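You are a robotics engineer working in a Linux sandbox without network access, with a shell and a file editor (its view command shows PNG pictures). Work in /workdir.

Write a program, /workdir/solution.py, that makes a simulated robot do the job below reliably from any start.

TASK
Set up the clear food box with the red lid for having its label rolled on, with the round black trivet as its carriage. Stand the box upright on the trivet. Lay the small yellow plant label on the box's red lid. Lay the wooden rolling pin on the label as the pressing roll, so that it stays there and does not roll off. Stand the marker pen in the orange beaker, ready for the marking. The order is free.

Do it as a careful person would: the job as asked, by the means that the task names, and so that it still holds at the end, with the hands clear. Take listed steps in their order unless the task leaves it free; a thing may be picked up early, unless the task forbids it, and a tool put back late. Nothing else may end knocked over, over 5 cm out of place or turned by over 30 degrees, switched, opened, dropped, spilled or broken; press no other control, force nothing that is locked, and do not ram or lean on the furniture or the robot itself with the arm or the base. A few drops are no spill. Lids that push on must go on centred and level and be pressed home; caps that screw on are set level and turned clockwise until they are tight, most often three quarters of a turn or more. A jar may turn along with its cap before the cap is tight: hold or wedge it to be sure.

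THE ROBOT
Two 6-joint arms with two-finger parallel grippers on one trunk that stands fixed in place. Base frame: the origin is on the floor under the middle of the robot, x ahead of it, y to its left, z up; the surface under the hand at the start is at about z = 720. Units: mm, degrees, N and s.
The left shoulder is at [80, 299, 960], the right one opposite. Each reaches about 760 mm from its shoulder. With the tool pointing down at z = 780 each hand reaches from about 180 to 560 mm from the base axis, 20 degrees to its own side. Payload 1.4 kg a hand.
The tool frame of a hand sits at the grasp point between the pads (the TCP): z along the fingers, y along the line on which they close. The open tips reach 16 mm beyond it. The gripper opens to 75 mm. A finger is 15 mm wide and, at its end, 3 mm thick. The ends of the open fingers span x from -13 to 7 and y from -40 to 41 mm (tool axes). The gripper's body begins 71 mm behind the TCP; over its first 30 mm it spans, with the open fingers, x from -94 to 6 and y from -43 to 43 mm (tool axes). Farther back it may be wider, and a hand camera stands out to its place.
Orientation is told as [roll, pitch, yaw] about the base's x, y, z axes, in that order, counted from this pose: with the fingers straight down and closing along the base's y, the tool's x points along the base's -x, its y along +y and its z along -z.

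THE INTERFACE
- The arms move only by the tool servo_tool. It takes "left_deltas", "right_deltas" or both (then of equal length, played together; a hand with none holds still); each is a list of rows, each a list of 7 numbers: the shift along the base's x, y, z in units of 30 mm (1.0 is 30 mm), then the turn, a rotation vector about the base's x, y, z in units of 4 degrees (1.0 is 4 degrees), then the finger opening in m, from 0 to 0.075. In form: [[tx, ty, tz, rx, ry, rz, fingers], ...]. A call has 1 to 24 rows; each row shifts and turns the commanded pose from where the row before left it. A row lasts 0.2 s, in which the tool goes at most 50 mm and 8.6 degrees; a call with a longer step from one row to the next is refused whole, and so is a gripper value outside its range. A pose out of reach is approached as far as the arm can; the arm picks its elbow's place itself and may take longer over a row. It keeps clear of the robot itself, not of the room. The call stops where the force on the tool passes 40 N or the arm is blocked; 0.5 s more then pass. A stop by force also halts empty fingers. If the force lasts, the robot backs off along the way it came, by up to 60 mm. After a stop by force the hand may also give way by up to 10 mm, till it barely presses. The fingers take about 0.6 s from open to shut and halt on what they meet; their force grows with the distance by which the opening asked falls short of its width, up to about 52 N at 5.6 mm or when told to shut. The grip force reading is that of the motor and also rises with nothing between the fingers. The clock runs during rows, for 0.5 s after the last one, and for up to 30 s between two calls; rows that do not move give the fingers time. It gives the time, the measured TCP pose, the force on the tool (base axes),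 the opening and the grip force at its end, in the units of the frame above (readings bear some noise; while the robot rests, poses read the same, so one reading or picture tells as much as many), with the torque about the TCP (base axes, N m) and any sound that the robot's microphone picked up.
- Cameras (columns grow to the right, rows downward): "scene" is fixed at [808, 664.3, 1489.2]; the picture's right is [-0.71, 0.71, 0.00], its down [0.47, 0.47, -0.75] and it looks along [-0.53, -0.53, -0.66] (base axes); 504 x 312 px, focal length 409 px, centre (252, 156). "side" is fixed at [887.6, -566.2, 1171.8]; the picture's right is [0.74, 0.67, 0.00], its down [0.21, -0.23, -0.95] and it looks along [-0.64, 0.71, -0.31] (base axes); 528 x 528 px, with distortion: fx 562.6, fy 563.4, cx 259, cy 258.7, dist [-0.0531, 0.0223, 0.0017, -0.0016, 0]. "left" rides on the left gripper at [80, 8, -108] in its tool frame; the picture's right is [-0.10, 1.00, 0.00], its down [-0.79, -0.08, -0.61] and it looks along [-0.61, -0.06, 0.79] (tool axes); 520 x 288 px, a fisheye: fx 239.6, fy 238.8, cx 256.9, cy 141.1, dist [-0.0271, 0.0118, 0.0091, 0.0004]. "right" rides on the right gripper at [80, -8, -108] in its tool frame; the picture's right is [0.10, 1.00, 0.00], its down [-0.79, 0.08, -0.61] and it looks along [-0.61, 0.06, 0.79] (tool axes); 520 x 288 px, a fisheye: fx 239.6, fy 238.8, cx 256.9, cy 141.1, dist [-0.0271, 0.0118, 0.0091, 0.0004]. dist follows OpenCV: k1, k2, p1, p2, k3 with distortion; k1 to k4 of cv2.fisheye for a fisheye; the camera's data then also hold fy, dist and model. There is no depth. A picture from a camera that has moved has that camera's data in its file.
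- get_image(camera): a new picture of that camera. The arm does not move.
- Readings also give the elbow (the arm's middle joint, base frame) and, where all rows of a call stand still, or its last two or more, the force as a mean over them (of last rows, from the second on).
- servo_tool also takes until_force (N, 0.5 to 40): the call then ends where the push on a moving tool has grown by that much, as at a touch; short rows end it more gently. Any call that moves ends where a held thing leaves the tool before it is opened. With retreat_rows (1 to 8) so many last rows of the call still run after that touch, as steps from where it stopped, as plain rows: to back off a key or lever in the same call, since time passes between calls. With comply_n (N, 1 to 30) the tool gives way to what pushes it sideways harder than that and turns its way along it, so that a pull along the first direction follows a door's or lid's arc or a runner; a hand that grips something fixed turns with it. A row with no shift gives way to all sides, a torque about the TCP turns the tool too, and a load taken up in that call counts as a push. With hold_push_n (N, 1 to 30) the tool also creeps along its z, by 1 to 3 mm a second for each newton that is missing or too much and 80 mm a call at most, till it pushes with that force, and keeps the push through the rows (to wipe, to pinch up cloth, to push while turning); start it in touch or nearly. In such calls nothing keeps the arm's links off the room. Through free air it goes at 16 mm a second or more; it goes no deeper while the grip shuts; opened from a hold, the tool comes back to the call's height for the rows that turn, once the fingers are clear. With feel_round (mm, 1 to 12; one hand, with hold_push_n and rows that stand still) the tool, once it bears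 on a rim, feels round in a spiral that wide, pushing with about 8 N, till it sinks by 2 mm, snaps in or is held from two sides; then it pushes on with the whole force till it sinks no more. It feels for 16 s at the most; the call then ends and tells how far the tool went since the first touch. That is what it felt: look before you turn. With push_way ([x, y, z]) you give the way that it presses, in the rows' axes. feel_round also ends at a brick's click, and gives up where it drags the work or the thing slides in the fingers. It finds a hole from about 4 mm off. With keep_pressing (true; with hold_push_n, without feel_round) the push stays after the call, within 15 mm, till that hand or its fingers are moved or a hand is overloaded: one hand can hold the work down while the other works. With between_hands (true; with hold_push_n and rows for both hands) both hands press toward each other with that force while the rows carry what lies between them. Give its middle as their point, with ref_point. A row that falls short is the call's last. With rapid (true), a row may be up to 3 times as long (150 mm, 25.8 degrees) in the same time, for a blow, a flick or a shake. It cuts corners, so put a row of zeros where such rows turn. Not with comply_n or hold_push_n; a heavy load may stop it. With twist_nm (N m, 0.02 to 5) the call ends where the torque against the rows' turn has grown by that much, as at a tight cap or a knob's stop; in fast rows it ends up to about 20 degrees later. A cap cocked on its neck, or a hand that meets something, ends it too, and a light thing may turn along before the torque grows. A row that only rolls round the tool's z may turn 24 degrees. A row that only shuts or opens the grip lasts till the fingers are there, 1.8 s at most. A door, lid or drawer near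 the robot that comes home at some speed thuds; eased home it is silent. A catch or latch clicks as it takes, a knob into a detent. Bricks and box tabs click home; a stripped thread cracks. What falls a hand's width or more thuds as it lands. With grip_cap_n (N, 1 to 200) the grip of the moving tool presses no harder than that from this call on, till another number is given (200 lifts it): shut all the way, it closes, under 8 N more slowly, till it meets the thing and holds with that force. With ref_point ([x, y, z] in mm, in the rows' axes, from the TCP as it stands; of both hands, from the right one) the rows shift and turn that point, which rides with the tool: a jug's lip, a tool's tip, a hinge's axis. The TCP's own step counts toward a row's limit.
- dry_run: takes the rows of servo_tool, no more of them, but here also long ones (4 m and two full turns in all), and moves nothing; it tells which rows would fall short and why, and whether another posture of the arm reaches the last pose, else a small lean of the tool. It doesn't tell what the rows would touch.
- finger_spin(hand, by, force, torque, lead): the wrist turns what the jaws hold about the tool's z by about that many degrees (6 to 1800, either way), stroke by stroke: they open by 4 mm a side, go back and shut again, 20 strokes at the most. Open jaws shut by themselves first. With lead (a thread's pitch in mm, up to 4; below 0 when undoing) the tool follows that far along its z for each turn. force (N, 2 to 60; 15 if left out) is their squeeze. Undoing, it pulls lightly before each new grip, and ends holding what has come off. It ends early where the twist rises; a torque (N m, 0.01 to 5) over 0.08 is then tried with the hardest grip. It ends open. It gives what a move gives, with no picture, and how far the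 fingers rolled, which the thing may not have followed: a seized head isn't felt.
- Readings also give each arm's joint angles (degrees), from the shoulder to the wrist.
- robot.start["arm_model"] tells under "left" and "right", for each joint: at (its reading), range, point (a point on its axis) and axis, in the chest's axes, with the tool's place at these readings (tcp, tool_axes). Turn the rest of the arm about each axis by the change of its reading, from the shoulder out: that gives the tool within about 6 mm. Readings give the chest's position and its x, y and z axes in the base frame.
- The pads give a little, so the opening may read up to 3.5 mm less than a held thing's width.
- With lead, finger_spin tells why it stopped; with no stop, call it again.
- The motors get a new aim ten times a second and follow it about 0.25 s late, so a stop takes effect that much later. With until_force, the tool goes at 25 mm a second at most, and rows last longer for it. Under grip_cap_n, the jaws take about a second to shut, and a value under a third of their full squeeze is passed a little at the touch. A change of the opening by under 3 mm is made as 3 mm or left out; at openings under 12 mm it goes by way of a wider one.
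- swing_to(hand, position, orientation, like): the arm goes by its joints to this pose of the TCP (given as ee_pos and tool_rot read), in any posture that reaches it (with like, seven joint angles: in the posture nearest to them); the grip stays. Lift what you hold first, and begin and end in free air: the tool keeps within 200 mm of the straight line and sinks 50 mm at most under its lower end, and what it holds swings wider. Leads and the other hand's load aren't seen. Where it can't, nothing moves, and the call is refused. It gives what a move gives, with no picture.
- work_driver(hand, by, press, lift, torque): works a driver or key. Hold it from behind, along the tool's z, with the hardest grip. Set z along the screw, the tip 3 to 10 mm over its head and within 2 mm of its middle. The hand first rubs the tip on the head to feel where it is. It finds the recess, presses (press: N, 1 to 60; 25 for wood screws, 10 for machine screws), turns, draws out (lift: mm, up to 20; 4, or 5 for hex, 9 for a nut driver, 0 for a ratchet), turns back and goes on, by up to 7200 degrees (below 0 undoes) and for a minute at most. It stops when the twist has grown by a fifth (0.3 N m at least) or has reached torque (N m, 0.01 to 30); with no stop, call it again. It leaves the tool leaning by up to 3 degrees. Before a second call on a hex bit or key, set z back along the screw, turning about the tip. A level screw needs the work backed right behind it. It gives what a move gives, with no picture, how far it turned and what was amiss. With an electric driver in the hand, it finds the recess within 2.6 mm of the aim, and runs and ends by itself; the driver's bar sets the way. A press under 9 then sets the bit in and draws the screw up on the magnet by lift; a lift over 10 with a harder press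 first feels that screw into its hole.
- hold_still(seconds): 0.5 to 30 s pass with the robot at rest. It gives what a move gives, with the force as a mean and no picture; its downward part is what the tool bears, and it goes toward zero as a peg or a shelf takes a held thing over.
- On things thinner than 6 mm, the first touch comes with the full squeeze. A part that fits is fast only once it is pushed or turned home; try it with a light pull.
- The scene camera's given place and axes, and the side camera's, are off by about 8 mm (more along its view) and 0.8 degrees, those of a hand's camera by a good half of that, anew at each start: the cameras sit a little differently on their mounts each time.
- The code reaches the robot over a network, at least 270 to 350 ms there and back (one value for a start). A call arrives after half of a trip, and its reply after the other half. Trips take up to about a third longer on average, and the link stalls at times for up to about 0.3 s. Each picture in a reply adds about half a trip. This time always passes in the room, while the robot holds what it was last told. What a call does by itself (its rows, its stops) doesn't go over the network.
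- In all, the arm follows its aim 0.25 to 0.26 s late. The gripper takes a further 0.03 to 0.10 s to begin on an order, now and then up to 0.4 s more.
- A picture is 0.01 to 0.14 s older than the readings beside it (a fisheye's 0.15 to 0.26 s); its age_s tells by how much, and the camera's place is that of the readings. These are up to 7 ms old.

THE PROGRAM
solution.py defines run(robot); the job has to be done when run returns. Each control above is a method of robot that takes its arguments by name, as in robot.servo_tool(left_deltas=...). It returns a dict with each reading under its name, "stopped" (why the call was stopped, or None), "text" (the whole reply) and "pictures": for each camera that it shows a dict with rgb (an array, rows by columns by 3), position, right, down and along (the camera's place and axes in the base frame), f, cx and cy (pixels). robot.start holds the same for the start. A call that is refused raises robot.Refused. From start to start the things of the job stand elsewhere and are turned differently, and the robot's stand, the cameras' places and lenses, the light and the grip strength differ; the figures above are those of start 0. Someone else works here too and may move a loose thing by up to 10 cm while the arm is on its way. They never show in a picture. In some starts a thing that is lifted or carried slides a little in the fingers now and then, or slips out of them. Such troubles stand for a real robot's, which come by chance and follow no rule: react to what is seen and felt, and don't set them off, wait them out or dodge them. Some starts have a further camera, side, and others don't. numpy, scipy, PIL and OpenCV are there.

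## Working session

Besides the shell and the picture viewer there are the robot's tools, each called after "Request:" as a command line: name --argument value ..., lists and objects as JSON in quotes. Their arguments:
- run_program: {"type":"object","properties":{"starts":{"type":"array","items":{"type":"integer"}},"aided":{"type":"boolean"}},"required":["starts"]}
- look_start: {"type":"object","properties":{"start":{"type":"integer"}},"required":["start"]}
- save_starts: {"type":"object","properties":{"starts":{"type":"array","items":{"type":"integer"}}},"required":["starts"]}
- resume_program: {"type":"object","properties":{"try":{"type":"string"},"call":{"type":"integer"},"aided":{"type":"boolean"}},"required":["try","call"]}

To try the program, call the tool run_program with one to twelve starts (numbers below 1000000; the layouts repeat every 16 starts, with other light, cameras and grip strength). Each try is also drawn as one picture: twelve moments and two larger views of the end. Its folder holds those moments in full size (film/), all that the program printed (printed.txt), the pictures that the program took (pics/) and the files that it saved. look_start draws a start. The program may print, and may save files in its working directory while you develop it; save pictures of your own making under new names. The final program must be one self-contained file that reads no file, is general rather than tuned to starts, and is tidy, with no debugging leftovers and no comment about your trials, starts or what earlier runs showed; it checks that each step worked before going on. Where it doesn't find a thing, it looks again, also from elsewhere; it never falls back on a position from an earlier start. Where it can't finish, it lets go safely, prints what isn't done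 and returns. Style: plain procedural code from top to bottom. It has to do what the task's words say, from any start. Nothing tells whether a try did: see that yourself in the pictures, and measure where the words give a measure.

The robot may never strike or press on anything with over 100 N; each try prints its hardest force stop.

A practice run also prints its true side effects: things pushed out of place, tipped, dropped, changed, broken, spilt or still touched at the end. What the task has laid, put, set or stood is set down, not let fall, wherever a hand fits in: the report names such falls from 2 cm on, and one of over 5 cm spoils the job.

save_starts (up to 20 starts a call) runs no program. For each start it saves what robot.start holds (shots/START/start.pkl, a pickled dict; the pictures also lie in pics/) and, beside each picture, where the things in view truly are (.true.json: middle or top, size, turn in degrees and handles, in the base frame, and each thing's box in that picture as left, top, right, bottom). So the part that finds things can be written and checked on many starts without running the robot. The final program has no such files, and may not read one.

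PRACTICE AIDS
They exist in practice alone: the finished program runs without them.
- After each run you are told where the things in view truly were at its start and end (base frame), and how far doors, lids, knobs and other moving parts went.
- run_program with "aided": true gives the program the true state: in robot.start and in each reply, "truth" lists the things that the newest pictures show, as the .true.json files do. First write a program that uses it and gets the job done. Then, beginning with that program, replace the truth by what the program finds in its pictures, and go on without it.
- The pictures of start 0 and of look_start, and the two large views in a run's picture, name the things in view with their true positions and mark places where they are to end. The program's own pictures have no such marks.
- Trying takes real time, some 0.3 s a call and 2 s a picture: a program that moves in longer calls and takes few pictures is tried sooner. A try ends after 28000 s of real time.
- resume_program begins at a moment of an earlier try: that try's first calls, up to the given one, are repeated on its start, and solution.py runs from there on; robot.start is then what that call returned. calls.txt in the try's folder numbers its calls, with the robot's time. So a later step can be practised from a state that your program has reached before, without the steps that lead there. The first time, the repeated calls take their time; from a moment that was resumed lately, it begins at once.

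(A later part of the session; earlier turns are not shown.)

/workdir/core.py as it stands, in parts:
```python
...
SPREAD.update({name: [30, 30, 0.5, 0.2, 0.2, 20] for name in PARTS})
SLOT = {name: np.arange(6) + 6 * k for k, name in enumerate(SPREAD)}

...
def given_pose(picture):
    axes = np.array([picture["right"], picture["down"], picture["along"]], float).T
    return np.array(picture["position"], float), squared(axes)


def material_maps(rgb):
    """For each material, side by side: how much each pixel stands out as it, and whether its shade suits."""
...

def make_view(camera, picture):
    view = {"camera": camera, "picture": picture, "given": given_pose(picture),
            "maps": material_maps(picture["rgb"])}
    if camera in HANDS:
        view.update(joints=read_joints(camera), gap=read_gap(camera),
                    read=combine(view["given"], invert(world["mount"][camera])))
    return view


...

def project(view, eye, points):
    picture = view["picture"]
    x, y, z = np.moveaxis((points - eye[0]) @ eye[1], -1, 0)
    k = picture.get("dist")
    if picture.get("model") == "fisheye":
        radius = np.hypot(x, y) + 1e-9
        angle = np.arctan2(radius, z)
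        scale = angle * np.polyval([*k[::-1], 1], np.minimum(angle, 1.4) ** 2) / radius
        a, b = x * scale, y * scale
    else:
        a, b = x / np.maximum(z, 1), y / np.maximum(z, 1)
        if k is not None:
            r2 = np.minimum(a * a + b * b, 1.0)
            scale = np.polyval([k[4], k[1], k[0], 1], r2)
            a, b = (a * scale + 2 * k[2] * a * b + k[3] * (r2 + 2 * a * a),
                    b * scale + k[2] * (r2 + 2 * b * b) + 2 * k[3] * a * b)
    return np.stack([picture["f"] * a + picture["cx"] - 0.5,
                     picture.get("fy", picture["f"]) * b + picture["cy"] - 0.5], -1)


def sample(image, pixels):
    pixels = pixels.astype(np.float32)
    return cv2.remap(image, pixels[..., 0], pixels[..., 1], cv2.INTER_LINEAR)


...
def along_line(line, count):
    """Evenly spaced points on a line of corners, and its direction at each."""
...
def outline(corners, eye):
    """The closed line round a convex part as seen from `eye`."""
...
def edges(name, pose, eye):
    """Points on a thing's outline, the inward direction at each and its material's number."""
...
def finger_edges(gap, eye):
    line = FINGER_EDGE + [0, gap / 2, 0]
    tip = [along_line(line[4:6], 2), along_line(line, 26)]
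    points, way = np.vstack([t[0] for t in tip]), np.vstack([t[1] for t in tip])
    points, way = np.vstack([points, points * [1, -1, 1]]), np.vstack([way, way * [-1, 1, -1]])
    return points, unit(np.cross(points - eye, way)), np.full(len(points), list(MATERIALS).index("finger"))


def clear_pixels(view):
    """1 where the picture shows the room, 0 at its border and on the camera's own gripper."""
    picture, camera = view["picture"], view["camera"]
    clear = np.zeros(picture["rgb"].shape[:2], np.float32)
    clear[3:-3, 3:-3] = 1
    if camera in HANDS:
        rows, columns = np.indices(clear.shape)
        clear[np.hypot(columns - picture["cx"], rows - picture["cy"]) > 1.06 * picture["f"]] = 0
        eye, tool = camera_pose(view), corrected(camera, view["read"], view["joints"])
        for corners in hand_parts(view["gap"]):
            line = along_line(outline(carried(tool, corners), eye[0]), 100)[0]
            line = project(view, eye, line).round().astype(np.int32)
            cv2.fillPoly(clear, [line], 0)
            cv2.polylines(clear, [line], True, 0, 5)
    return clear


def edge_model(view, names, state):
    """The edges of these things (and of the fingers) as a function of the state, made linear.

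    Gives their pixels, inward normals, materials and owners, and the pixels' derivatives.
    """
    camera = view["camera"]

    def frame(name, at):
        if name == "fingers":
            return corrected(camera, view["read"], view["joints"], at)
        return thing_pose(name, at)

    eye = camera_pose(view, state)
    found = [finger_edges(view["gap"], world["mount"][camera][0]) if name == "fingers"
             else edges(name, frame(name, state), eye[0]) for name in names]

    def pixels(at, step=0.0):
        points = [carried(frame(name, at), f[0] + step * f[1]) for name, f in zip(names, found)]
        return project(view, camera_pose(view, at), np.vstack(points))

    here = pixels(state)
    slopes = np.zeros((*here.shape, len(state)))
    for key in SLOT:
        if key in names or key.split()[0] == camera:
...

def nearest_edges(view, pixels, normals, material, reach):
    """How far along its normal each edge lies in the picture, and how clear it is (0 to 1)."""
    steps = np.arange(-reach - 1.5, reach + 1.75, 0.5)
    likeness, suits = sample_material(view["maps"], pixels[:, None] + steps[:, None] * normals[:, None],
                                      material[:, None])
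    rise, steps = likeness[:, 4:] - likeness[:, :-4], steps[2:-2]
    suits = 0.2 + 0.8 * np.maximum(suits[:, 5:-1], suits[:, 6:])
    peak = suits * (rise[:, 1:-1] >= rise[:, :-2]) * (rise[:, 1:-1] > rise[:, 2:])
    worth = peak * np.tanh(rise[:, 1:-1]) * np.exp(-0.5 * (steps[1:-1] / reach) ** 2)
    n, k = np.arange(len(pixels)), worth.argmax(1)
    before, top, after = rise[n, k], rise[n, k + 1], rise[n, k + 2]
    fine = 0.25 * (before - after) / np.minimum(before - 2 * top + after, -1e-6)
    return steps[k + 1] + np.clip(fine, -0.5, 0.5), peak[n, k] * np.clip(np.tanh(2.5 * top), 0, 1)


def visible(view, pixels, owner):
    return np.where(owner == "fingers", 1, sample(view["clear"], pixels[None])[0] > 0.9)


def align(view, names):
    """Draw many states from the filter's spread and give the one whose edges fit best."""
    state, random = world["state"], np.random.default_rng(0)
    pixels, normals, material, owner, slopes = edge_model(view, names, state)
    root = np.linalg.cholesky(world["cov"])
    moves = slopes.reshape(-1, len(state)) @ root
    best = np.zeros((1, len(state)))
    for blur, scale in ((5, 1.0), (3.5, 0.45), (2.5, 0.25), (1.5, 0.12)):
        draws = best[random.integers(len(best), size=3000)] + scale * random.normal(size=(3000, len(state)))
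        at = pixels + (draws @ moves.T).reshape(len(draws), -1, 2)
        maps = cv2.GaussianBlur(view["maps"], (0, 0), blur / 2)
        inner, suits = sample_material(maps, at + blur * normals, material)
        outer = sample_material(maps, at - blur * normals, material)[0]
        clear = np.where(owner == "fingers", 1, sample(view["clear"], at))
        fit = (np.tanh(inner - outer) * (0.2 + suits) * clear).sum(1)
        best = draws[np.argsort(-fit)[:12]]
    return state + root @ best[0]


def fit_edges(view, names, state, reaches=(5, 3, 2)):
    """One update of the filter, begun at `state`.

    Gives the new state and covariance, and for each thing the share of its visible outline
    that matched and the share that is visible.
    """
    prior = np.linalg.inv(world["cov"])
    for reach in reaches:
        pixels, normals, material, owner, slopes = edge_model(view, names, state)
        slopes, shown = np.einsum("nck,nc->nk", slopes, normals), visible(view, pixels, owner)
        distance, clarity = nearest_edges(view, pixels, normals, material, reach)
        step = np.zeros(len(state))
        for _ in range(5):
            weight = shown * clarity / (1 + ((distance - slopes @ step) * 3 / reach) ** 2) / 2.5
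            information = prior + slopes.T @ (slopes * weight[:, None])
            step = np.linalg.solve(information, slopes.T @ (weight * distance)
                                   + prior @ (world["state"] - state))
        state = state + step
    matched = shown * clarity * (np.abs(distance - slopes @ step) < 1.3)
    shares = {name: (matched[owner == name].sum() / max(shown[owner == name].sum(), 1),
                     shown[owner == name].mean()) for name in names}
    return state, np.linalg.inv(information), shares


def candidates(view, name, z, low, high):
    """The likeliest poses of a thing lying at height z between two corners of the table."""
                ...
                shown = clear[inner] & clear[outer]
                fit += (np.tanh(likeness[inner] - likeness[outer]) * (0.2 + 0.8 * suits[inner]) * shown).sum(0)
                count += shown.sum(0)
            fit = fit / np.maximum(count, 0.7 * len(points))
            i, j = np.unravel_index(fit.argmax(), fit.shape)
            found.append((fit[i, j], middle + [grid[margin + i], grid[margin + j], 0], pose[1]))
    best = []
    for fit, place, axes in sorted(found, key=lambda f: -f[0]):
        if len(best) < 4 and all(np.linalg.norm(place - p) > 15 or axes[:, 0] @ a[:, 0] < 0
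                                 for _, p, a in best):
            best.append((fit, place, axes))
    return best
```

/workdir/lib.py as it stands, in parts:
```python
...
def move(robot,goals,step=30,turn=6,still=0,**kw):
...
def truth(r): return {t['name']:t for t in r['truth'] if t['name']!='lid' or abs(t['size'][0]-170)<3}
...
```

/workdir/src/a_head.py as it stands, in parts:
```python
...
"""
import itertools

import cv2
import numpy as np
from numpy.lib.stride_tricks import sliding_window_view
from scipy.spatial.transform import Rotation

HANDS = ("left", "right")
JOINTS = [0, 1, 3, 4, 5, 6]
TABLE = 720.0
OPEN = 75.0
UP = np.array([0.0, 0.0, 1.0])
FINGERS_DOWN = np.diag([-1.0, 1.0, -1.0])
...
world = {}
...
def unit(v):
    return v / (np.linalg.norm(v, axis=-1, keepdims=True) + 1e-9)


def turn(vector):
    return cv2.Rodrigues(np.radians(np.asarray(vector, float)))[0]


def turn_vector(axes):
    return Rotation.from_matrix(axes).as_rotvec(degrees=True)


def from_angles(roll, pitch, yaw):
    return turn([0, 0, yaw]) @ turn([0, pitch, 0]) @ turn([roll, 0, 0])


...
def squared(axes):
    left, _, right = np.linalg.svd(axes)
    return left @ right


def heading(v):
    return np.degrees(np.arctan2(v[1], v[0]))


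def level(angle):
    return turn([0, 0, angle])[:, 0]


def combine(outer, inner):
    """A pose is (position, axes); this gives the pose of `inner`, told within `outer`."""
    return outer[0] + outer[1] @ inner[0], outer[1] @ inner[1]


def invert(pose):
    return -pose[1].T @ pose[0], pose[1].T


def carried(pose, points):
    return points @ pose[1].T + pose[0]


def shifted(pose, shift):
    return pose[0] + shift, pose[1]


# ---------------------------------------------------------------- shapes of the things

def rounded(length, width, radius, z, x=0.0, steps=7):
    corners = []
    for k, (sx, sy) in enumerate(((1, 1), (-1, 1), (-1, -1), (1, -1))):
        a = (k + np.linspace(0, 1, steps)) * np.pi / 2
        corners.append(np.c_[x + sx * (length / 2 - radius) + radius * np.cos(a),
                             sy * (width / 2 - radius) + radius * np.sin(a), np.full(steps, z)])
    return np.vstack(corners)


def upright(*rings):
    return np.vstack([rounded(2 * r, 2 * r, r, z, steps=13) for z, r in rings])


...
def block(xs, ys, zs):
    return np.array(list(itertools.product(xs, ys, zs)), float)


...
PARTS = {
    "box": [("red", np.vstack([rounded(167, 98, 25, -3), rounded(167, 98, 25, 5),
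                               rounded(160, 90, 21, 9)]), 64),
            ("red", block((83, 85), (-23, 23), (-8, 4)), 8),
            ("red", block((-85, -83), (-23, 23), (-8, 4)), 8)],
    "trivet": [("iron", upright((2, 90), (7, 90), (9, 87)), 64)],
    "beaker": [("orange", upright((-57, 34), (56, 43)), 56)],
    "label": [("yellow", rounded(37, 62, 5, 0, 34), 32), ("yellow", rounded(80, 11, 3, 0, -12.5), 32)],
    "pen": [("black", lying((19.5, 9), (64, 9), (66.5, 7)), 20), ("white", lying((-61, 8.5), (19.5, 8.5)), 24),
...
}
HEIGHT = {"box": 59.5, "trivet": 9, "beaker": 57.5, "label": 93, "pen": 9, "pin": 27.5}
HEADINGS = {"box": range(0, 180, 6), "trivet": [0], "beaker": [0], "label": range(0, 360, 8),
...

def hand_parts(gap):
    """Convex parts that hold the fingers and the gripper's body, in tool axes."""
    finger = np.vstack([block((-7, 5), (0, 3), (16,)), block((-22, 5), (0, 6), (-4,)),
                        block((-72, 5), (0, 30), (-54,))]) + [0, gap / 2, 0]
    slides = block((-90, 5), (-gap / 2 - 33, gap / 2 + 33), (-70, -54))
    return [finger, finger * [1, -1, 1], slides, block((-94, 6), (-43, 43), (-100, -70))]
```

```bash
cd /workdir && cp -r src src_old && python3 - <<'E'
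import re
a=open('src/a_head.py').read()
a=a.replace('''import itertools

import cv2''','''import functools
import itertools

import cv2''').replace('''from scipy.spatial.transform import Rotation
''','''from scipy.spatial import ConvexHull
from scipy.spatial.transform import Rotation
''')
a=a.replace('''def shifted(pose, shift):
    return pose[0] + shift, pose[1]
''','''def shifted(pose, shift):
    return pose[0] + shift, pose[1]


def backed(pose, distance):
    return shifted(pose, -distance * pose[1][:, 2])


def difference(start, end):
    return np.r_[end[0] - start[0], turn_vector(end[1] @ start[1].T)]


def distance(start, end):
    return np.linalg.norm(end[0] - start[0])
''')
i=a.index('def hand_parts')
a=a[:i]+'''def solid(corners):
    """A convex body as its corners and the planes of its faces."""
    hull = ConvexHull(corners)
    return corners[hull.vertices], np.unique(hull.equations.round(3), axis=0)


SOLIDS = {name: [solid(corners) for _, corners, _ in parts] for name, parts in PARTS.items()}
SOLIDS["box"].append(solid(np.vstack([rounded(160, 88, 21, -4), rounded(148, 76, 18, -59)])))
LABEL_STAND = solid(upright((-93, 34), (-2, 40)))
ROBOT_STAND = solid(block((-100, 145), (-420, 420), (860, 925)))


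@functools.lru_cache(maxsize=None)
def hand_solids(gap):
    """The two fingers, their slides, the gripper's body, its camera and the wrist, in tool axes."""
    finger = np.vstack([block((-7, 5), (0, 3), (16,)), block((-22, 5), (0, 6), (-4,)),
                        block((-72, 5), (0, 30), (-54,))]) + [0, gap / 2, 0]
    return [solid(corners) for corners in (
        finger, finger * [1, -1, 1], block((-90, 5), (-gap / 2 - 33, gap / 2 + 33), (-70, -54)),
        block((-94, 6), (-43, 43), (-100, -70)), block((0, 98), (-22, 22), (-128, -92)),
        block((-120, -10), (-35, 35), (-275, -100)))]


def separation(relative, first, second):
    """At least how far apart two solids are, the first having this pose within the second's axes."""
    return max((carried(pose, one[0]) @ other[1][:, :3].T + other[1][:, 3]).min(0).max()
               for pose, one, other in ((relative, first, second), (invert(relative), second, first)))


def screened(points, eye, pose, planes):
    """Which points a solid hides from the eye."""
    near, far = (carried(invert(pose), p) @ planes[:, :3].T + planes[:, 3] for p in (eye, points))
    crossing = near / (near - far + 1e-9)
    return np.where(far < near, crossing, 0).max(1) < np.minimum(np.where(far < near, 1, crossing).min(1), 1)


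'''
a=a.replace('''"label": [("yellow", rounded(37, 62, 5, 0, 34), 32), ("yellow", rounded(80, 11, 3, 0, -12.5), 32)],''',
'''"label": [("yellow", np.vstack([rounded(37, 62, 5, z, 34) for z in (-0.5, 0.5)]), 32),
              ("yellow", np.vstack([rounded(80, 11, 3, z, -12.5) for z in (-0.5, 0.5)]), 32)],''')
open('src/a_head.py','w').write(a)
E
cat > src/b_arm.py <<'E'
# ---------------------------------------------------------------- the arms' kinematics

def read_arm_model(start, hand):
    model, chest = start["arm_model"][hand], np.array(start["chest position"])
    return {"at": np.array(model["at"])[JOINTS], "range": np.array(model["range"])[JOINTS],
            "point": np.array(model["point"])[JOINTS] + chest,
            "axis": unit(np.array(model["axis"])[JOINTS]),
            "tool": (np.array(model["tcp"]) + chest, squared(np.array(model["tool_axes"]).T))}


def chain(hand, joints):
    """The tool's pose at these joint angles, and a point and the direction of each axis."""
    arm = world["arm"][hand]
    link, points, axes = (np.zeros(3), np.eye(3)), [], []
    for point, axis, angle in zip(arm["point"], arm["axis"], joints - arm["at"]):
        points.append(link[0] + link[1] @ point)
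        axes.append(link[1] @ axis)
        swing = turn(axis * angle)
        link = combine(link, (point - swing @ point, swing))
    return combine(link, arm["tool"]), np.array(points), np.array(axes)


def forward(hand, joints):
    return chain(hand, joints)[0]


def bearing(hand, point):
    return heading(point - world["arm"][hand]["point"][0])


def inverse(hand, pose):
    """Joint angles that put the tool at this pose, or None."""
    arm = world["arm"][hand]
    joints = np.array([arm["axis"][0][2] * bearing(hand, pose[0]), 45, 65, 55, 90, 0.0])
    for _ in range(20):
        here, points, directions = chain(hand, joints)
        miss = difference(here, pose) * [1, 1, 1, 3, 3, 3]
        if np.linalg.norm(miss) < 0.2:
            return joints
        slopes = np.c_[np.radians(np.cross(directions, here[0] - points)), 3 * directions]
        step = np.linalg.solve(slopes @ slopes.T + 0.02 * np.eye(6), slopes @ miss)
        joints = np.clip(joints + step * min(1, 25 / np.abs(step).max()), *arm["range"].T)
    return None


def joint_room(hand, joints):
    """Degrees left before a joint meets its limit or the elbow is straight."""
    low, high = world["arm"][hand]["range"].T
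    return min(*(joints - low), *(high - joints), joints[2] - 14)


def leaning(towards, lean, sideways=0.0):
    """Tool axes with the camera behind, the fingertips swung `lean` degrees `towards` a heading."""
    return turn([0, 0, towards]) @ turn([sideways, 0, 0]) @ turn([0, -lean, 0]) @ FINGERS_DOWN


def take_readings(reply):
    world["reply"] = reply
    world["read"] = {hand: (np.array(reply[hand + "_ee_pos"]),
                            from_angles(*reply[hand + "_tool_rot"]) @ FINGERS_DOWN) for hand in HANDS}


def read_joints(hand):
    return np.array(world["reply"][hand + "_joint angles"])[JOINTS]


def read_gap(hand):
    return world["reply"][hand + "_finger_gap"]


E
cat > src/c_filter.py <<'E'
# ---------------------------------------------------------------- the filter

# Six numbers for each of these, with their spread before anything is seen.
SPREAD = {"scene": [7, 7, 7, 0.6, 0.6, 0.6], "side": [7, 7, 7, 0.6, 0.6, 0.6]}
for side in HANDS:
    SPREAD[side + " mount"] = [4.5, 4.5, 4.5, 0.3, 0.3, 0.3]
    SPREAD[side + " offset"] = [1.0, 2.0, 2.0, 2.0, 1.8, 2.5]
    SPREAD[side + " play"] = [0.2, 0.25, 0.25, 0.3, 0.3, 0.3]
SPREAD.update({name: [30, 30, 0.5, 0.2, 0.2, 20] for name in PARTS})
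SLOT = {name: np.arange(6) + 6 * k for k, name in enumerate(SPREAD)}


def begin(robot):
    start = robot.start
    take_readings(start)
    world.update(robot=robot, axes={}, lost=set(PARTS), held={}, seen_at={}, stands=[],
                 state=np.zeros(6 * len(SPREAD)),
                 cov=np.diag(np.concatenate(list(SPREAD.values())) ** 2),
                 arm={hand: read_arm_model(start, hand) for hand in HANDS},
                 gap={hand: OPEN for hand in HANDS},
                 fixed=[name for name in ("scene", "side") if name in start["pictures"]],
                 mount={hand: combine(invert(world["read"][hand]), given_pose(start["pictures"][hand]))
                        for hand in HANDS})


def values(key, state=None):
    return (world["state"] if state is None else state)[SLOT[key]]


def joint_error(hand, state=None):
    return values(hand + " offset", state) + values(hand + " play", state)


def tool_pose(hand, state=None):
    """Where the tool truly is."""
    pose, joints = world["read"][hand], read_joints(hand)
    read, true = forward(hand, joints), forward(hand, joints + joint_error(hand, state))
    return pose[0] + true[0] - read[0], true[1] @ read[1].T @ pose[1]


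def thing_pose(name, state=None):
    """Where a thing is.  The filter tells a held thing in the axes of the tool that holds it."""
    numbers, hand = values(name, state), world["held"].get(name)
    pose = numbers[:3], turn(numbers[3:]) @ world["axes"][name]
    return combine(tool_pose(hand, state), pose) if hand else pose


def set_thing(name, pose, spread=None, hand=None):
    """Forget what was known of a thing and start again from this pose."""
    world["held"].pop(name, None)
    if hand:
        world["held"][name], pose = hand, combine(invert(tool_pose(hand)), pose)
    slot, world["axes"][name] = SLOT[name], pose[1]
    world["state"][slot] = np.r_[pose[0], 0, 0, 0]
    world["cov"][slot, :] = world["cov"][:, slot] = 0
    world["cov"][slot, slot] = np.square(SPREAD[name] if spread is None else spread)
    world["lost"].discard(name)


def loosen(name, spread):
    world["cov"][SLOT[name], SLOT[name]] += np.square(spread)


def fade_play(hand):
    """The play in the joints is known less well the farther they have turned since the last look."""
    joints, slot = read_joints(hand), SLOT[hand + " play"]
    keep = np.exp(-0.15 - np.linalg.norm(joints - world["seen_at"].get(hand, joints)) / 50)
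    world["seen_at"][hand] = joints
    world["state"][slot] *= keep
    world["cov"][slot, :] *= keep
    world["cov"][:, slot] *= keep
    loosen(hand + " play", np.sqrt(1 - keep ** 2) * np.array(SPREAD[hand + " play"]))


E
python3 - <<'E'
a=open('/workdir/src/d_vision.py').read()
def rep(x,y):
    global a
    assert a.count(x)==1,x
    a=a.replace(x,y)
i=a.index('def make_view');j=a.index('def project')
a=a[:i]+'''def take_view(camera):
    picture = world["robot"].get_image(camera=camera)["pictures"][camera]
    if camera in HANDS:
        world["read"][camera] = combine(given_pose(picture), invert(world["mount"][camera]))
        fade_play(camera)
    view = {"camera": camera, "picture": picture, "maps": material_maps(picture["rgb"])}
    view["clear"] = clear_pixels(view)
    return view


def camera_pose(view, state=None):
    camera = view["camera"]
    if camera in HANDS:
        error, pose = values(camera + " mount", state), world["mount"][camera]
    else:
        error, pose = values(camera, state), given_pose(view["picture"])
    pose = pose[0] + error[:3], turn(error[3:]) @ pose[1]
    return combine(tool_pose(camera, state), pose) if camera in HANDS else pose


'''+a[j:]
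i=a.index('def clear_pixels');j=a.index('def nearest_edges')
a=a[:i]+'''def clear_pixels(view):
    """1 where the picture shows the room, 0 at its border and where it shows the robot."""
    picture, camera, eye = view["picture"], view["camera"], camera_pose(view)
    clear = np.zeros(picture["rgb"].shape[:2], np.float32)
    clear[3:-3, 3:-3] = 1
    rows, columns = np.indices(clear.shape)
    clear[np.hypot(columns - picture["cx"], rows - picture["cy"]) > 1.06 * picture["f"]] = 0
    for hand in HANDS:
        solids = hand_solids(round(read_gap(hand)))[:4 if hand == camera else None]
        bodies = [carried(tool_pose(hand), corners) for corners, _ in solids]
        if camera not in HANDS:
            points, cube = chain(hand, read_joints(hand))[1], block(*[(-30, 30)] * 3)
            bodies += [np.vstack([a + cube, b + cube]) for a, b in zip(points[1:3], points[2:4])]
        for corners in bodies:
            line = along_line(outline(corners, eye[0]), 100)[0]
            if hand == camera or ((line - eye[0]) @ eye[1][:, 2]).min() > 20:
                line = project(view, eye, line).round().astype(np.int32)
                cv2.fillPoly(clear, [line], 0)
                cv2.polylines(clear, [line], True, 0, 5)
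    return clear


def edge_model(view, names, state, unknowns=True):
    """The edges of these things (and of the fingers) as a function of the state, made linear.

    Gives their pixels, inward normals, materials and owners, which of them are in view,
    and the pixels' derivatives.
    """
    camera, eye = view["camera"], camera_pose(view, state)[0]

    def frame(name, at):
        return tool_pose(camera, at) if name == "fingers" else thing_pose(name, at)

    def points(at, step=0.0):
        return np.vstack([carried(frame(name, at), f[0] + step * f[1]) for name, f in zip(names, found)])

    def pixels(at, step=0.0):
        return project(view, camera_pose(view, at), points(at, step))

    found = [finger_edges(read_gap(camera), world["mount"][camera][0]) if name == "fingers"
             else edges(name, frame(name, state), eye) for name in names]
    owner = np.concatenate([[name] * len(f[0]) for name, f in zip(names, found)])
    here, places = pixels(state), points(state)
    shown = (owner == "fingers") | (sample(view["clear"], here[None])[0] > 0.9)
    for other in set(world["axes"]) - world["lost"]:
        for _, planes in SOLIDS[other]:
            shown &= (owner == other) | ~screened(places + UP, eye, frame(other, state), planes)
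    slopes = np.zeros((*here.shape, len(state)))
    for key in SLOT if unknowns else ():
        if key.split()[0] in (camera, *names, *map(world["held"].get, names)):
            for k in SLOT[key]:
                slopes[..., k] = (pixels(state + 0.01 * np.eye(len(state))[k]) - here) / 0.01
    return here, unit(pixels(state, 0.1) - here), np.hstack([f[2] for f in found]), owner, shown, slopes


'''+a[j:]
i=a.index('def visible');j=a.index('def align')
a=a[:i]+a[j:]
rep('''    pixels, normals, material, owner, slopes = edge_model(view, names, state)
    root''','''    pixels, normals, material, owner, shown, slopes = edge_model(view, names, state)
    covered = ~shown & (sample(view["clear"], pixels[None])[0] > 0.9)
    root''')
rep('''clear = np.where(owner == "fingers", 1, sample(view["clear"], at))''','''clear = np.where(owner == "fingers", shown, sample(view["clear"], at) * ~covered)''')
rep('''        pixels, normals, material, owner, slopes = edge_model(view, names, state)
        slopes, shown = np.einsum("nck,nc->nk", slopes, normals), visible(view, pixels, owner)
        distance, clarity''','''        pixels, normals, material, owner, shown, slopes = edge_model(view, names, state)
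        slopes = np.einsum("nck,nc->nk", slopes, normals)
        offset, clarity''')
a=a.replace('(distance - slopes @ step)','(offset - slopes @ step)').replace('weight * distance','weight * offset')
open('/workdir/src/d_vision.py','w').write(a+'\n\n')
E
cat > src/e_look.py <<'E'
# ---------------------------------------------------------------- looking

WORKPLACE = np.array([[200, -480], [800, 600]])
TOP = {"trivet": 9, "box": 9}
MAY_LIE_ON = {"box": ["trivet"], "label": ["trivet", "box"], "pin": ["trivet", "box"], "pen": ["trivet", "box"]}


def merit(share):
    matched, shown = share
    return matched * min(1, shown / 0.6)


def match(view):
    """Fit all things in view at once, leaving out those that do not match."""
    names, state, cov = sorted(set(world["axes"]) - world["lost"]), world["state"], world["cov"]
    if names:
        _, _, _, owner, shown, _ = edge_model(view, names, state, unknowns=False)
        names = [name for name in names if shown[owner == name].mean() > 0.15]
    names += ["fingers"] * (view["camera"] in HANDS)
    if not names:
        return state, cov, {}
    fitted, fitted_cov, shares = fit_edges(view, names, align(view, names))
    good = [name for name in names if shares[name][0] > 0.4]
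    if good == names:
        state, cov = fitted, fitted_cov
    elif good:
        state, cov, better = fit_edges(view, good, align(view, good))
        shares.update(better)
    return state, cov, shares


def search_areas(name):
    """Heights at which a thing may lie, each with two corners of the area to search."""
    if name not in world["lost"]:
        place = thing_pose(name)[0]
        return [(place[2], place[:2] - 120, place[:2] + 120)]
    areas = [(TABLE + HEIGHT[name], *WORKPLACE)] + [(TABLE + 93, *WORKPLACE)] * (name == "label")
    for other in set(MAY_LIE_ON.get(name, ())) - world["lost"]:
        place = thing_pose(other)[0]
        areas.append((place[2] + TOP[other] + HEIGHT[name], place[:2] - 60, place[:2] + 60))
    return areas


def search(view, name):
    """The pose at which a thing fits the picture best, whatever was known of it, and its merit."""
    trials = [pose for area in search_areas(name) for pose in candidates(view, name, *area)]
    kept, best = copy.deepcopy({key: world[key] for key in ("state", "cov", "axes", "lost")}), (0, None)
    for pose in trials:
        set_thing(name, pose)
        state, _, shares = fit_edges(view, [name], world["state"])
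        best = max(best, (merit(shares[name]), thing_pose(name, state)), key=lambda trial: trial[0])
    world.update(kept)
    return best


def look(camera):
    """Take a picture and learn from it.  Gives how well each thing in view matched."""
    view = take_view(camera)
    for name in world["axes"]:
        loosen(name, SLIDE if name in world["held"] else [0.3, 0.3, 0, 0, 0, 0.2])
    state, cov, shares = match(view)
    changed = False
    for name in PARTS:
        matched, shown = shares.get(name, (0, 0))
        if name in world["lost"] or name not in world["held"] and matched < 0.75 and shown > 0.3:
            worth, pose = search(view, name)
            if worth > max(0.55, merit((matched, shown)) + 0.15):
                set_thing(name, pose)
                changed = True
            elif matched < 0.3 and shown > 0.6:
                world["lost"].add(name)
    if changed:
        state, cov, shares = match(view)
    world.update(state=state, cov=cov)
    return {name: merit(shares.get(name, (0, 0))) for name in PARTS}


E
python3 - <<'E'
a=open('/workdir/src/a_head.py').read()
a=a.replace('import functools','import copy\nimport functools').replace('"label": 93','"label": 1')
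open('/workdir/src/a_head.py','w').write(a)
a=open('/workdir/src/c_filter.py').read()
a=a.replace('''SLOT = {''','''# How a held thing may shift between the pads, in tool axes.
SLIDE = [4, 0.3, 4, 0.5, 5, 0.5]
SLOT = {''',1)
open('/workdir/src/c_filter.py','w').write(a)
a=open('/workdir/src/d_vision.py').read()
a=a.replace('''        if len(best) < 4 and all(np.linalg.norm(place - p) > 15 or axes[:, 0] @ a[:, 0] < 0
                                 for _, p, a in best):
            best.append((fit, place, axes))''','''        if fit > 0.15 and len(best) < 4 and all(np.linalg.norm(place - p) > 15 or axes[:, 0] @ a[:, 0] < 0
                                                for p, a in best):
            best.append((place, axes))''')
open('/workdir/src/d_vision.py','w').write(a)
E
cat > src/f_move.py <<'E'
# ---------------------------------------------------------------- moving

def obstacles(skip=()):
    names = set(world["axes"]) - set(world["held"]) - set(skip)
    return ([(thing_pose(name), body) for name in names for body in SOLIDS[name]] + world["stands"]
            + [((np.zeros(3), np.eye(3)), ROBOT_STAND)])


def clearance(bodies, around):
    """The least room between some placed solids and the table or the obstacles, up to 40 mm."""
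    room = 40
    for pose, body in bodies:
        corners = carried(pose, body[0])
        room = min(room, corners[:, 2].min() - TABLE)
        for other_pose, other in around:
            others = carried(other_pose, other[0])
            if max(*(corners.min(0) - others.max(0)), *(others.min(0) - corners.max(0))) < room:
                room = min(room, separation(combine(invert(other_pose), pose), body, other))
    return room


def hand_room(pose, gap, around, load=()):
    """Room round a hand at this pose.  Its fingers and its load are meant to come nearer to things."""
    bodies = [(pose, body) for body in hand_solids(round(gap))]
    near = bodies[:2] + [(combine(pose, within), body) for within, body in load]
    return min(clearance(near, around) + 15, clearance(bodies[2:], around))


def grip_of(name):
    """The pose of a held thing in the tool's axes."""
    return combine(invert(tool_pose(world["held"][name])), thing_pose(name))


def load_of(hand):
    return [(grip_of(name), body) for name, holder in world["held"].items() if holder == hand
            for body in SOLIDS[name]]


def ease(hand, poses, gap, around):
    """How easily a hand takes all these poses: 1 with room to spare, below 0 not at all."""
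    worth = 1
    for pose in poses:
        joints = inverse(hand, pose)
        if joints is None:
            return -9
        worth = min(worth, (joint_room(hand, joints) - 3) / 20, (hand_room(pose, gap, around) - 6) / 25)
    return worth


def play(paths, **options):
    """Move the hands through these lists of poses.  False where the robot stopped on the way."""
    rows = {}
    for hand, poses in paths.items():
        steps = [difference(a, b) / [30, 30, 30, 4, 4, 4] for a, b in zip(poses, poses[1:])]
        rows[hand + "_deltas"] = [[*map(float, step), world["gap"][hand] / 1000] for step in steps]
    for first in range(0, len(steps), 24):
        chunk = {key: some[first:first + 24] for key, some in rows.items()}
        take_readings(world["robot"].servo_tool(**chunk, **options))
        if world["reply"]["stopped"]:
            return False
    return True


def shares_of(change, step):
    """Fractions of a way, rising smoothly to 1 with at most `step` mm or a fifth as many degrees a row."""
    rows = int(np.ceil(1.5 * max(np.linalg.norm(change[:3]), 5 * np.linalg.norm(change[3:]), 1) / step))
    time = np.linspace(0, 1, rows + 1)[1:]
    return time * time * (3 - 2 * time)


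def line(start, end, shares):
    change = difference(start, end)
    return [(start[0] + share * change[:3], turn(share * change[3:]) @ start[1]) for share in shares]


def glide(goals, step=20, **options):
    """Move the hands in straight lines to these poses."""
    starts = {hand: tool_pose(hand) for hand in goals}
    shares = max((shares_of(difference(starts[hand], goals[hand]), step) for hand in goals), key=len)
    return play({hand: line(starts[hand], goals[hand], [0, *shares, 1]) for hand in goals}, **options)


def settle(goals, within=1.5):
    """Take out what the soft joints left of a move."""
    for _ in range(3):
        misses = [difference(tool_pose(hand), goal) for hand, goal in goals.items()]
        if max(np.linalg.norm(miss) for miss in misses) < within or not glide(goals):
            break


def grip(hand, gap, **options):
    world["gap"][hand] = gap
    return play({hand: [world["read"][hand]] * 4}, **options)


def joint_path(hand, stations, step):
    """Joint angles, row by row, through these stations."""
    path = [stations[0]]
    for a, b in zip(stations, stations[1:]):
        poses = [forward(hand, a + share * (b - a)) for share in np.linspace(0, 1, 9)]
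        change = 8 * np.abs([difference(*pair) for pair in zip(poses, poses[1:])]).max(0)
        path += [a + share * (b - a) for share in shares_of(change, step) if np.abs(b - a).max() > 0.1]
    return path


def travel(hand, goal, step=38):
    """Go to a pose by the joints, rising on the way as far as is needed to keep clear of things."""
    start, around, load = tool_pose(hand), obstacles(), load_of(hand)
    first, last = read_joints(hand) + joint_error(hand), inverse(hand, goal)
    if last is None:
        return False

    def room(pose):
        return hand_room(pose, world["gap"][hand], around, load)

    def raised(pose, z):
        """Joints for a pose lifted to height z, or drawn in as well where the arm would not reach it."""
        inward = -level(bearing(hand, pose[0]))
        rise = max(z - pose[0][2], 0)
        tries = (inverse(hand, shifted(pose, rise * (UP + share * inward))) for share in (0, 0.5, 1))
        return next((joints for joints in tries if joints is not None), None)

    wanted, routes = min(35, room(start) - 2, room(goal) - 2), []
    for z in min(start[0][2], goal[0][2]) + np.array([0, 30, 60, 100, 150, 210]):
        stations = [joints for joints in (first, raised(start, z), raised(goal, z), last) if joints is not None]
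        path = joint_path(hand, stations, step)
        routes.append((min(room(forward(hand, joints)) for joints in path), path))
        if routes[-1][0] >= wanted:
            break
    least, path = max(routes, key=lambda route: route[0])
    if least < min(wanted, 8):
        return False
    return play({hand: [forward(hand, joints - joint_error(hand)) for joints in path + path[-1:]]})


def park(hand):
    """Lift an empty hand out of the cameras' way, to where its own camera overlooks the table."""
    out = 1 if hand == "left" else -1
    world["gap"][hand] = OPEN
    return travel(hand, (np.array([290.0, 380 * out, 990]), leaning(-25 * out, 5)))


E
cat > dev.py <<'E'
# ---- development hooks (appended to the program for practice runs only)
import pickle, time as _time, traceback as _tb
np.set_printoptions(precision=1,suppress=True,linewidth=200)
_NAMES={'lid':'box','trivet':'trivet','orange beaker':'beaker','plant label':'label','marker pen':'pen','rolling pin':'pin'}
def truths(L): return {_NAMES[t['name']]:(np.array(t['centre']),turn([0,0,t['yaw']+(90 if t['name']=='plant label' else 0)]),t.get('tilt')) for t in L or [] if t['name'] in _NAMES and (t['name']!='lid' or abs(t['size'][0]-170)<3)}
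_LOG=[];_TXT=open('dev.txt','w');_T={}
def say(*a):
    print(*a,file=_TXT,flush=True)
def snapshot(): return copy.deepcopy({k:({a:b for a,b in v.items() if a not in('pictures','truth','arm_model')} if k=='reply' else v) for k,v in world.items() if k!='robot'})
class Spy:
    def __init__(s,r): s.r=r;s.start=r.start;s.Refused=r.Refused;s.n=0
    def get_image(s,**k):
        r=s.r.get_image(**k);s.n+=1;s.pic=r['pictures'][k['camera']];_T.update(truths(r.get('truth')));s.truth=truths(r.get('truth'));return r
    def __getattr__(s,name):
        def f(**k):
            r=getattr(s.r,name)(**k);s.n+=1
            hs=[h for h in HANDS if h+'_deltas' in k] or HANDS
            who='<'.join(x.name for x in _tb.extract_stack()[-2:-7:-1] if x.name not in('run','play','_run','<module>'))
            say(f"#{s.n} t={r['clock']:.0f} {who}",{a:b for a,b in k.items() if 'deltas' not in a} or '',len(k.get(hs[0]+'_deltas',[])),' | '.join(f"{h[0]} {np.array(r[h+'_ee_pos'])} F{np.array(r.get(h+'_mean force',r[h+'_ft_force']))} gap {r[h+'_finger_gap']} g{r[h+'_grip_force']:.0f}" for h in hs),'STOP '+r['stopped'] if r['stopped'] else '',[ (a,b) for a,b in r.items() if 'sound' in a or 'short' in a or 'note' in a] or '')
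            extra=[l for l in r['text'].split('\n') if l.strip() and not l.startswith(('clock','left_','right_','chest'))]
            if extra: say('      text:',extra)
            return r
        return f
_look=look
def look(camera,*a,**k):
    before=snapshot();t=_time.process_time();out=_look(camera,*a,**k);R=world['robot']
    _LOG.append(dict(n=R.n,cam=camera,pic=R.pic,before=before,after=snapshot(),truth=R.truth,out=out,args=(a,k)))
    s=''
    for n in PARTS:
        if n in world['lost']: s+=f' {n}:LOST'
        elif out.get(n,0)>0:
            s+=f' {n}:{out[n]:.2f}'
            if n in R.truth: s+=str(np.round(thing_pose(n)[0]-R.truth[n][0]).astype(int)).replace('  ',' ')
    say(f'#{R.n} look {camera} {_time.process_time()-t:.1f}s'+s)
    return out
_run=run
def run(robot):
    try: _run(Spy(robot))
    except Exception: say(_tb.format_exc());print(_tb.format_exc()[-600:])
    finally: pickle.dump(_LOG,open('log.pkl','wb'));say('cpu',_time.process_time())
E
cat > build.py <<'E'
import glob,sys
core=''.join(open(f).read() for f in sorted(glob.glob('/workdir/src/*.py'))).rstrip()+'\n'
open('/workdir/core.py','w').write(core)
mode=sys.argv[1] if len(sys.argv)>1 else 'dev'
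if mode=='final': text=core
else: text=core+'\n\n'+(open(mode).read() if mode!='dev' else '')+open('/workdir/dev.py').read()
open('/workdir/solution.py','w').write(text)
E
cat > x_box.py <<'E'
def box_holds(hand):
    out = 1 if hand == "left" else -1
    box = thing_pose("box")
    end = np.sign(box[1][1, 0]) * out
    inward = 180 if end > 0 else 0
    for towards, lean in [(inward, 55), (inward, 45), (inward + 180, -15), (inward + 180, -25)]:
        for sideways in (0, -10, 10, -20, 20):
            axes = leaning(towards, lean, sideways)
            tips = np.vstack([corners[corners[:, 2] > 10] for corners, _ in hand_solids(50)[:2]]) @ axes.T
            yield np.array([end * (78 - (end * tips[:, 0]).min()), -tips[:, 1].mean(), -28 - tips[:, 2].min() ]), axes, (towards-inward,lean,sideways)

def run(robot):
    begin(robot)
    for hand in HANDS: park(hand)
    for camera in world["fixed"] + list(HANDS): look(camera)
    world["stands"].append((thing_pose("label"), LABEL_STAND))
    box = thing_pose("box")
    goal = (thing_pose("trivet")[0] + [0, 0, 9 + 59.5], box[1])
    holds = {}
    for hand in HANDS:
        around = obstacles(["box"])
        rated = [(ease(hand, [combine(p, h[:2]) for p in (box, shifted(box, 35 * UP), shifted(goal, 17 * UP), goal)], 50, around), h) for h in box_holds(hand)]
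        say(hand, [(round(w, 2), h[2]) for w, h in rated])
        holds[hand] = max(rated, key=lambda r: r[0])[1][:2]
    def aim(hand, out, back):
        box = thing_pose("box")
        pose = combine(box, holds[hand])
        return backed(shifted(pose, out * box[1][:, 0] * np.sign(holds[hand][0][0])), back)
    for hand in HANDS:
        world["gap"][hand] = 50
        say(travel(hand, aim(hand, 10, 110)))
        look(hand)
    look("scene")
    glide({hand: aim(hand, 10, 45) for hand in HANDS})
    for hand in HANDS: look(hand)
    goals = {hand: aim(hand, 8, 0) for hand in HANDS}
    glide(goals); settle(goals)
    for hand in HANDS: look(hand)
    goals = {hand: aim(hand, 0, 0) for hand in HANDS}
    glide(goals); settle(goals)
    for camera in world["fixed"] + list(HANDS): look(camera)
    box = thing_pose("box")
    ref = [float(v) for v in box[0] - tool_pose("right")[0]]
    opt = dict(between_hands=True, hold_push_n=8, ref_point=ref, keep_pressing=True)
    o = np.zeros(3), np.eye(3)
    play({hand: [o] * 6 for hand in HANDS}, **opt)
    for camera in world["fixed"]: look(camera)
    up = shifted(o, 35 * UP)
    play({hand: line(o, up, [0, *shares_of(difference(o, up), 10), 1]) for hand in HANDS}, **opt)
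    for camera in world["fixed"]: look(camera)
    over = shifted(o, (thing_pose("trivet")[0] - box[0]) * [1, 1, 0])
    play({hand: line(o, over, [0, *shares_of(difference(o, over), 20), 1]) for hand in HANDS}, **opt)
    for camera in world["fixed"]: look(camera)
    down = shifted(o, -18 * UP)
    play({hand: line(o, down, [0, *shares_of(difference(o, down), 6), 1]) for hand in HANDS}, **opt)
    for camera in world["fixed"]: look(camera)
    glide({hand: shifted(tool_pose(hand), 15 * box[1][:, 0] * np.sign(holds[hand][0][0])) for hand in HANDS})
    glide({hand: backed(tool_pose(hand), 80) for hand in HANDS})
    for camera in world["fixed"] + list(HANDS): look(camera)
E
python3 build.py x_box.py && python3 -c "import core"
```

```text
(no output)
```

Request:
run_program --starts '[2]' --aided true

```text
start 2: the program ran to its end; ended at 95 s after 47 calls; force stops 0; side effects: food box/cap is still touched; picture: runs/006_start2/film.png
truly, at the start (base frame, mm): food box middle [490.0, -192.0, 750.0], turned -90.0 degrees; trivet middle [500.0, -12.0, 729.0], turned -90.0 degrees; plant label middle [600.0, 148.0, 813.0], turned -90.0 degrees; lid middle [490.0, -192.0, 779.0], turned -90.0 degrees; rolling pin middle [350.0, -2.0, 748.0], turned -90.0 degrees; marker pen middle [477.0, 216.0, 729.0], turned -138.0 degrees; orange beaker middle [514.0, 380.0, 778.0], turned -119.0 degrees; tumbler middle [600.0, 148.0, 766.0], turned -90.0 degrees
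truly, at the end (base frame, mm): food box middle [474.0, 23.0, 768.0], turned -76.0 degrees; trivet middle [498.0, 22.0, 729.0], turned -91.0 degrees; plant label middle [600.0, 148.0, 813.0], turned -90.0 degrees; lid middle [474.0, 23.0, 800.0], turned -77.0 degrees; rolling pin middle [350.0, -2.0, 748.0], turned -90.0 degrees; marker pen middle [477.0, 216.0, 729.0], turned -138.0 degrees; orange beaker middle [514.0, 380.0, 778.0], turned -119.0 degrees; tumbler middle [600.0, 148.0, 766.0], turned -90.0 degrees; kitchen scale tare button middle [714.0, -57.0, 739.0], slid to -0.0 (shut 0.0, open 2.0); hand scoop middle [715.0, -187.0, 741.0], turned -4.0 degrees; kitchen scale middle [800.0, -2.0, 729.0], turned -90.0 degrees; measuring jug middle [723.0, -336.0, 792.0], turned -130.0 degrees; plastic canister middle [813.0, 247.0, 819.0], turned -87.0 degrees
truly, parts that move: kitchen scale tare button slides from 0 (shut) to 2 (open) mm: -0 at the start, -0 to -0 on the way, -0 at the end
```

View /workdir/runs/006_start2/film.png

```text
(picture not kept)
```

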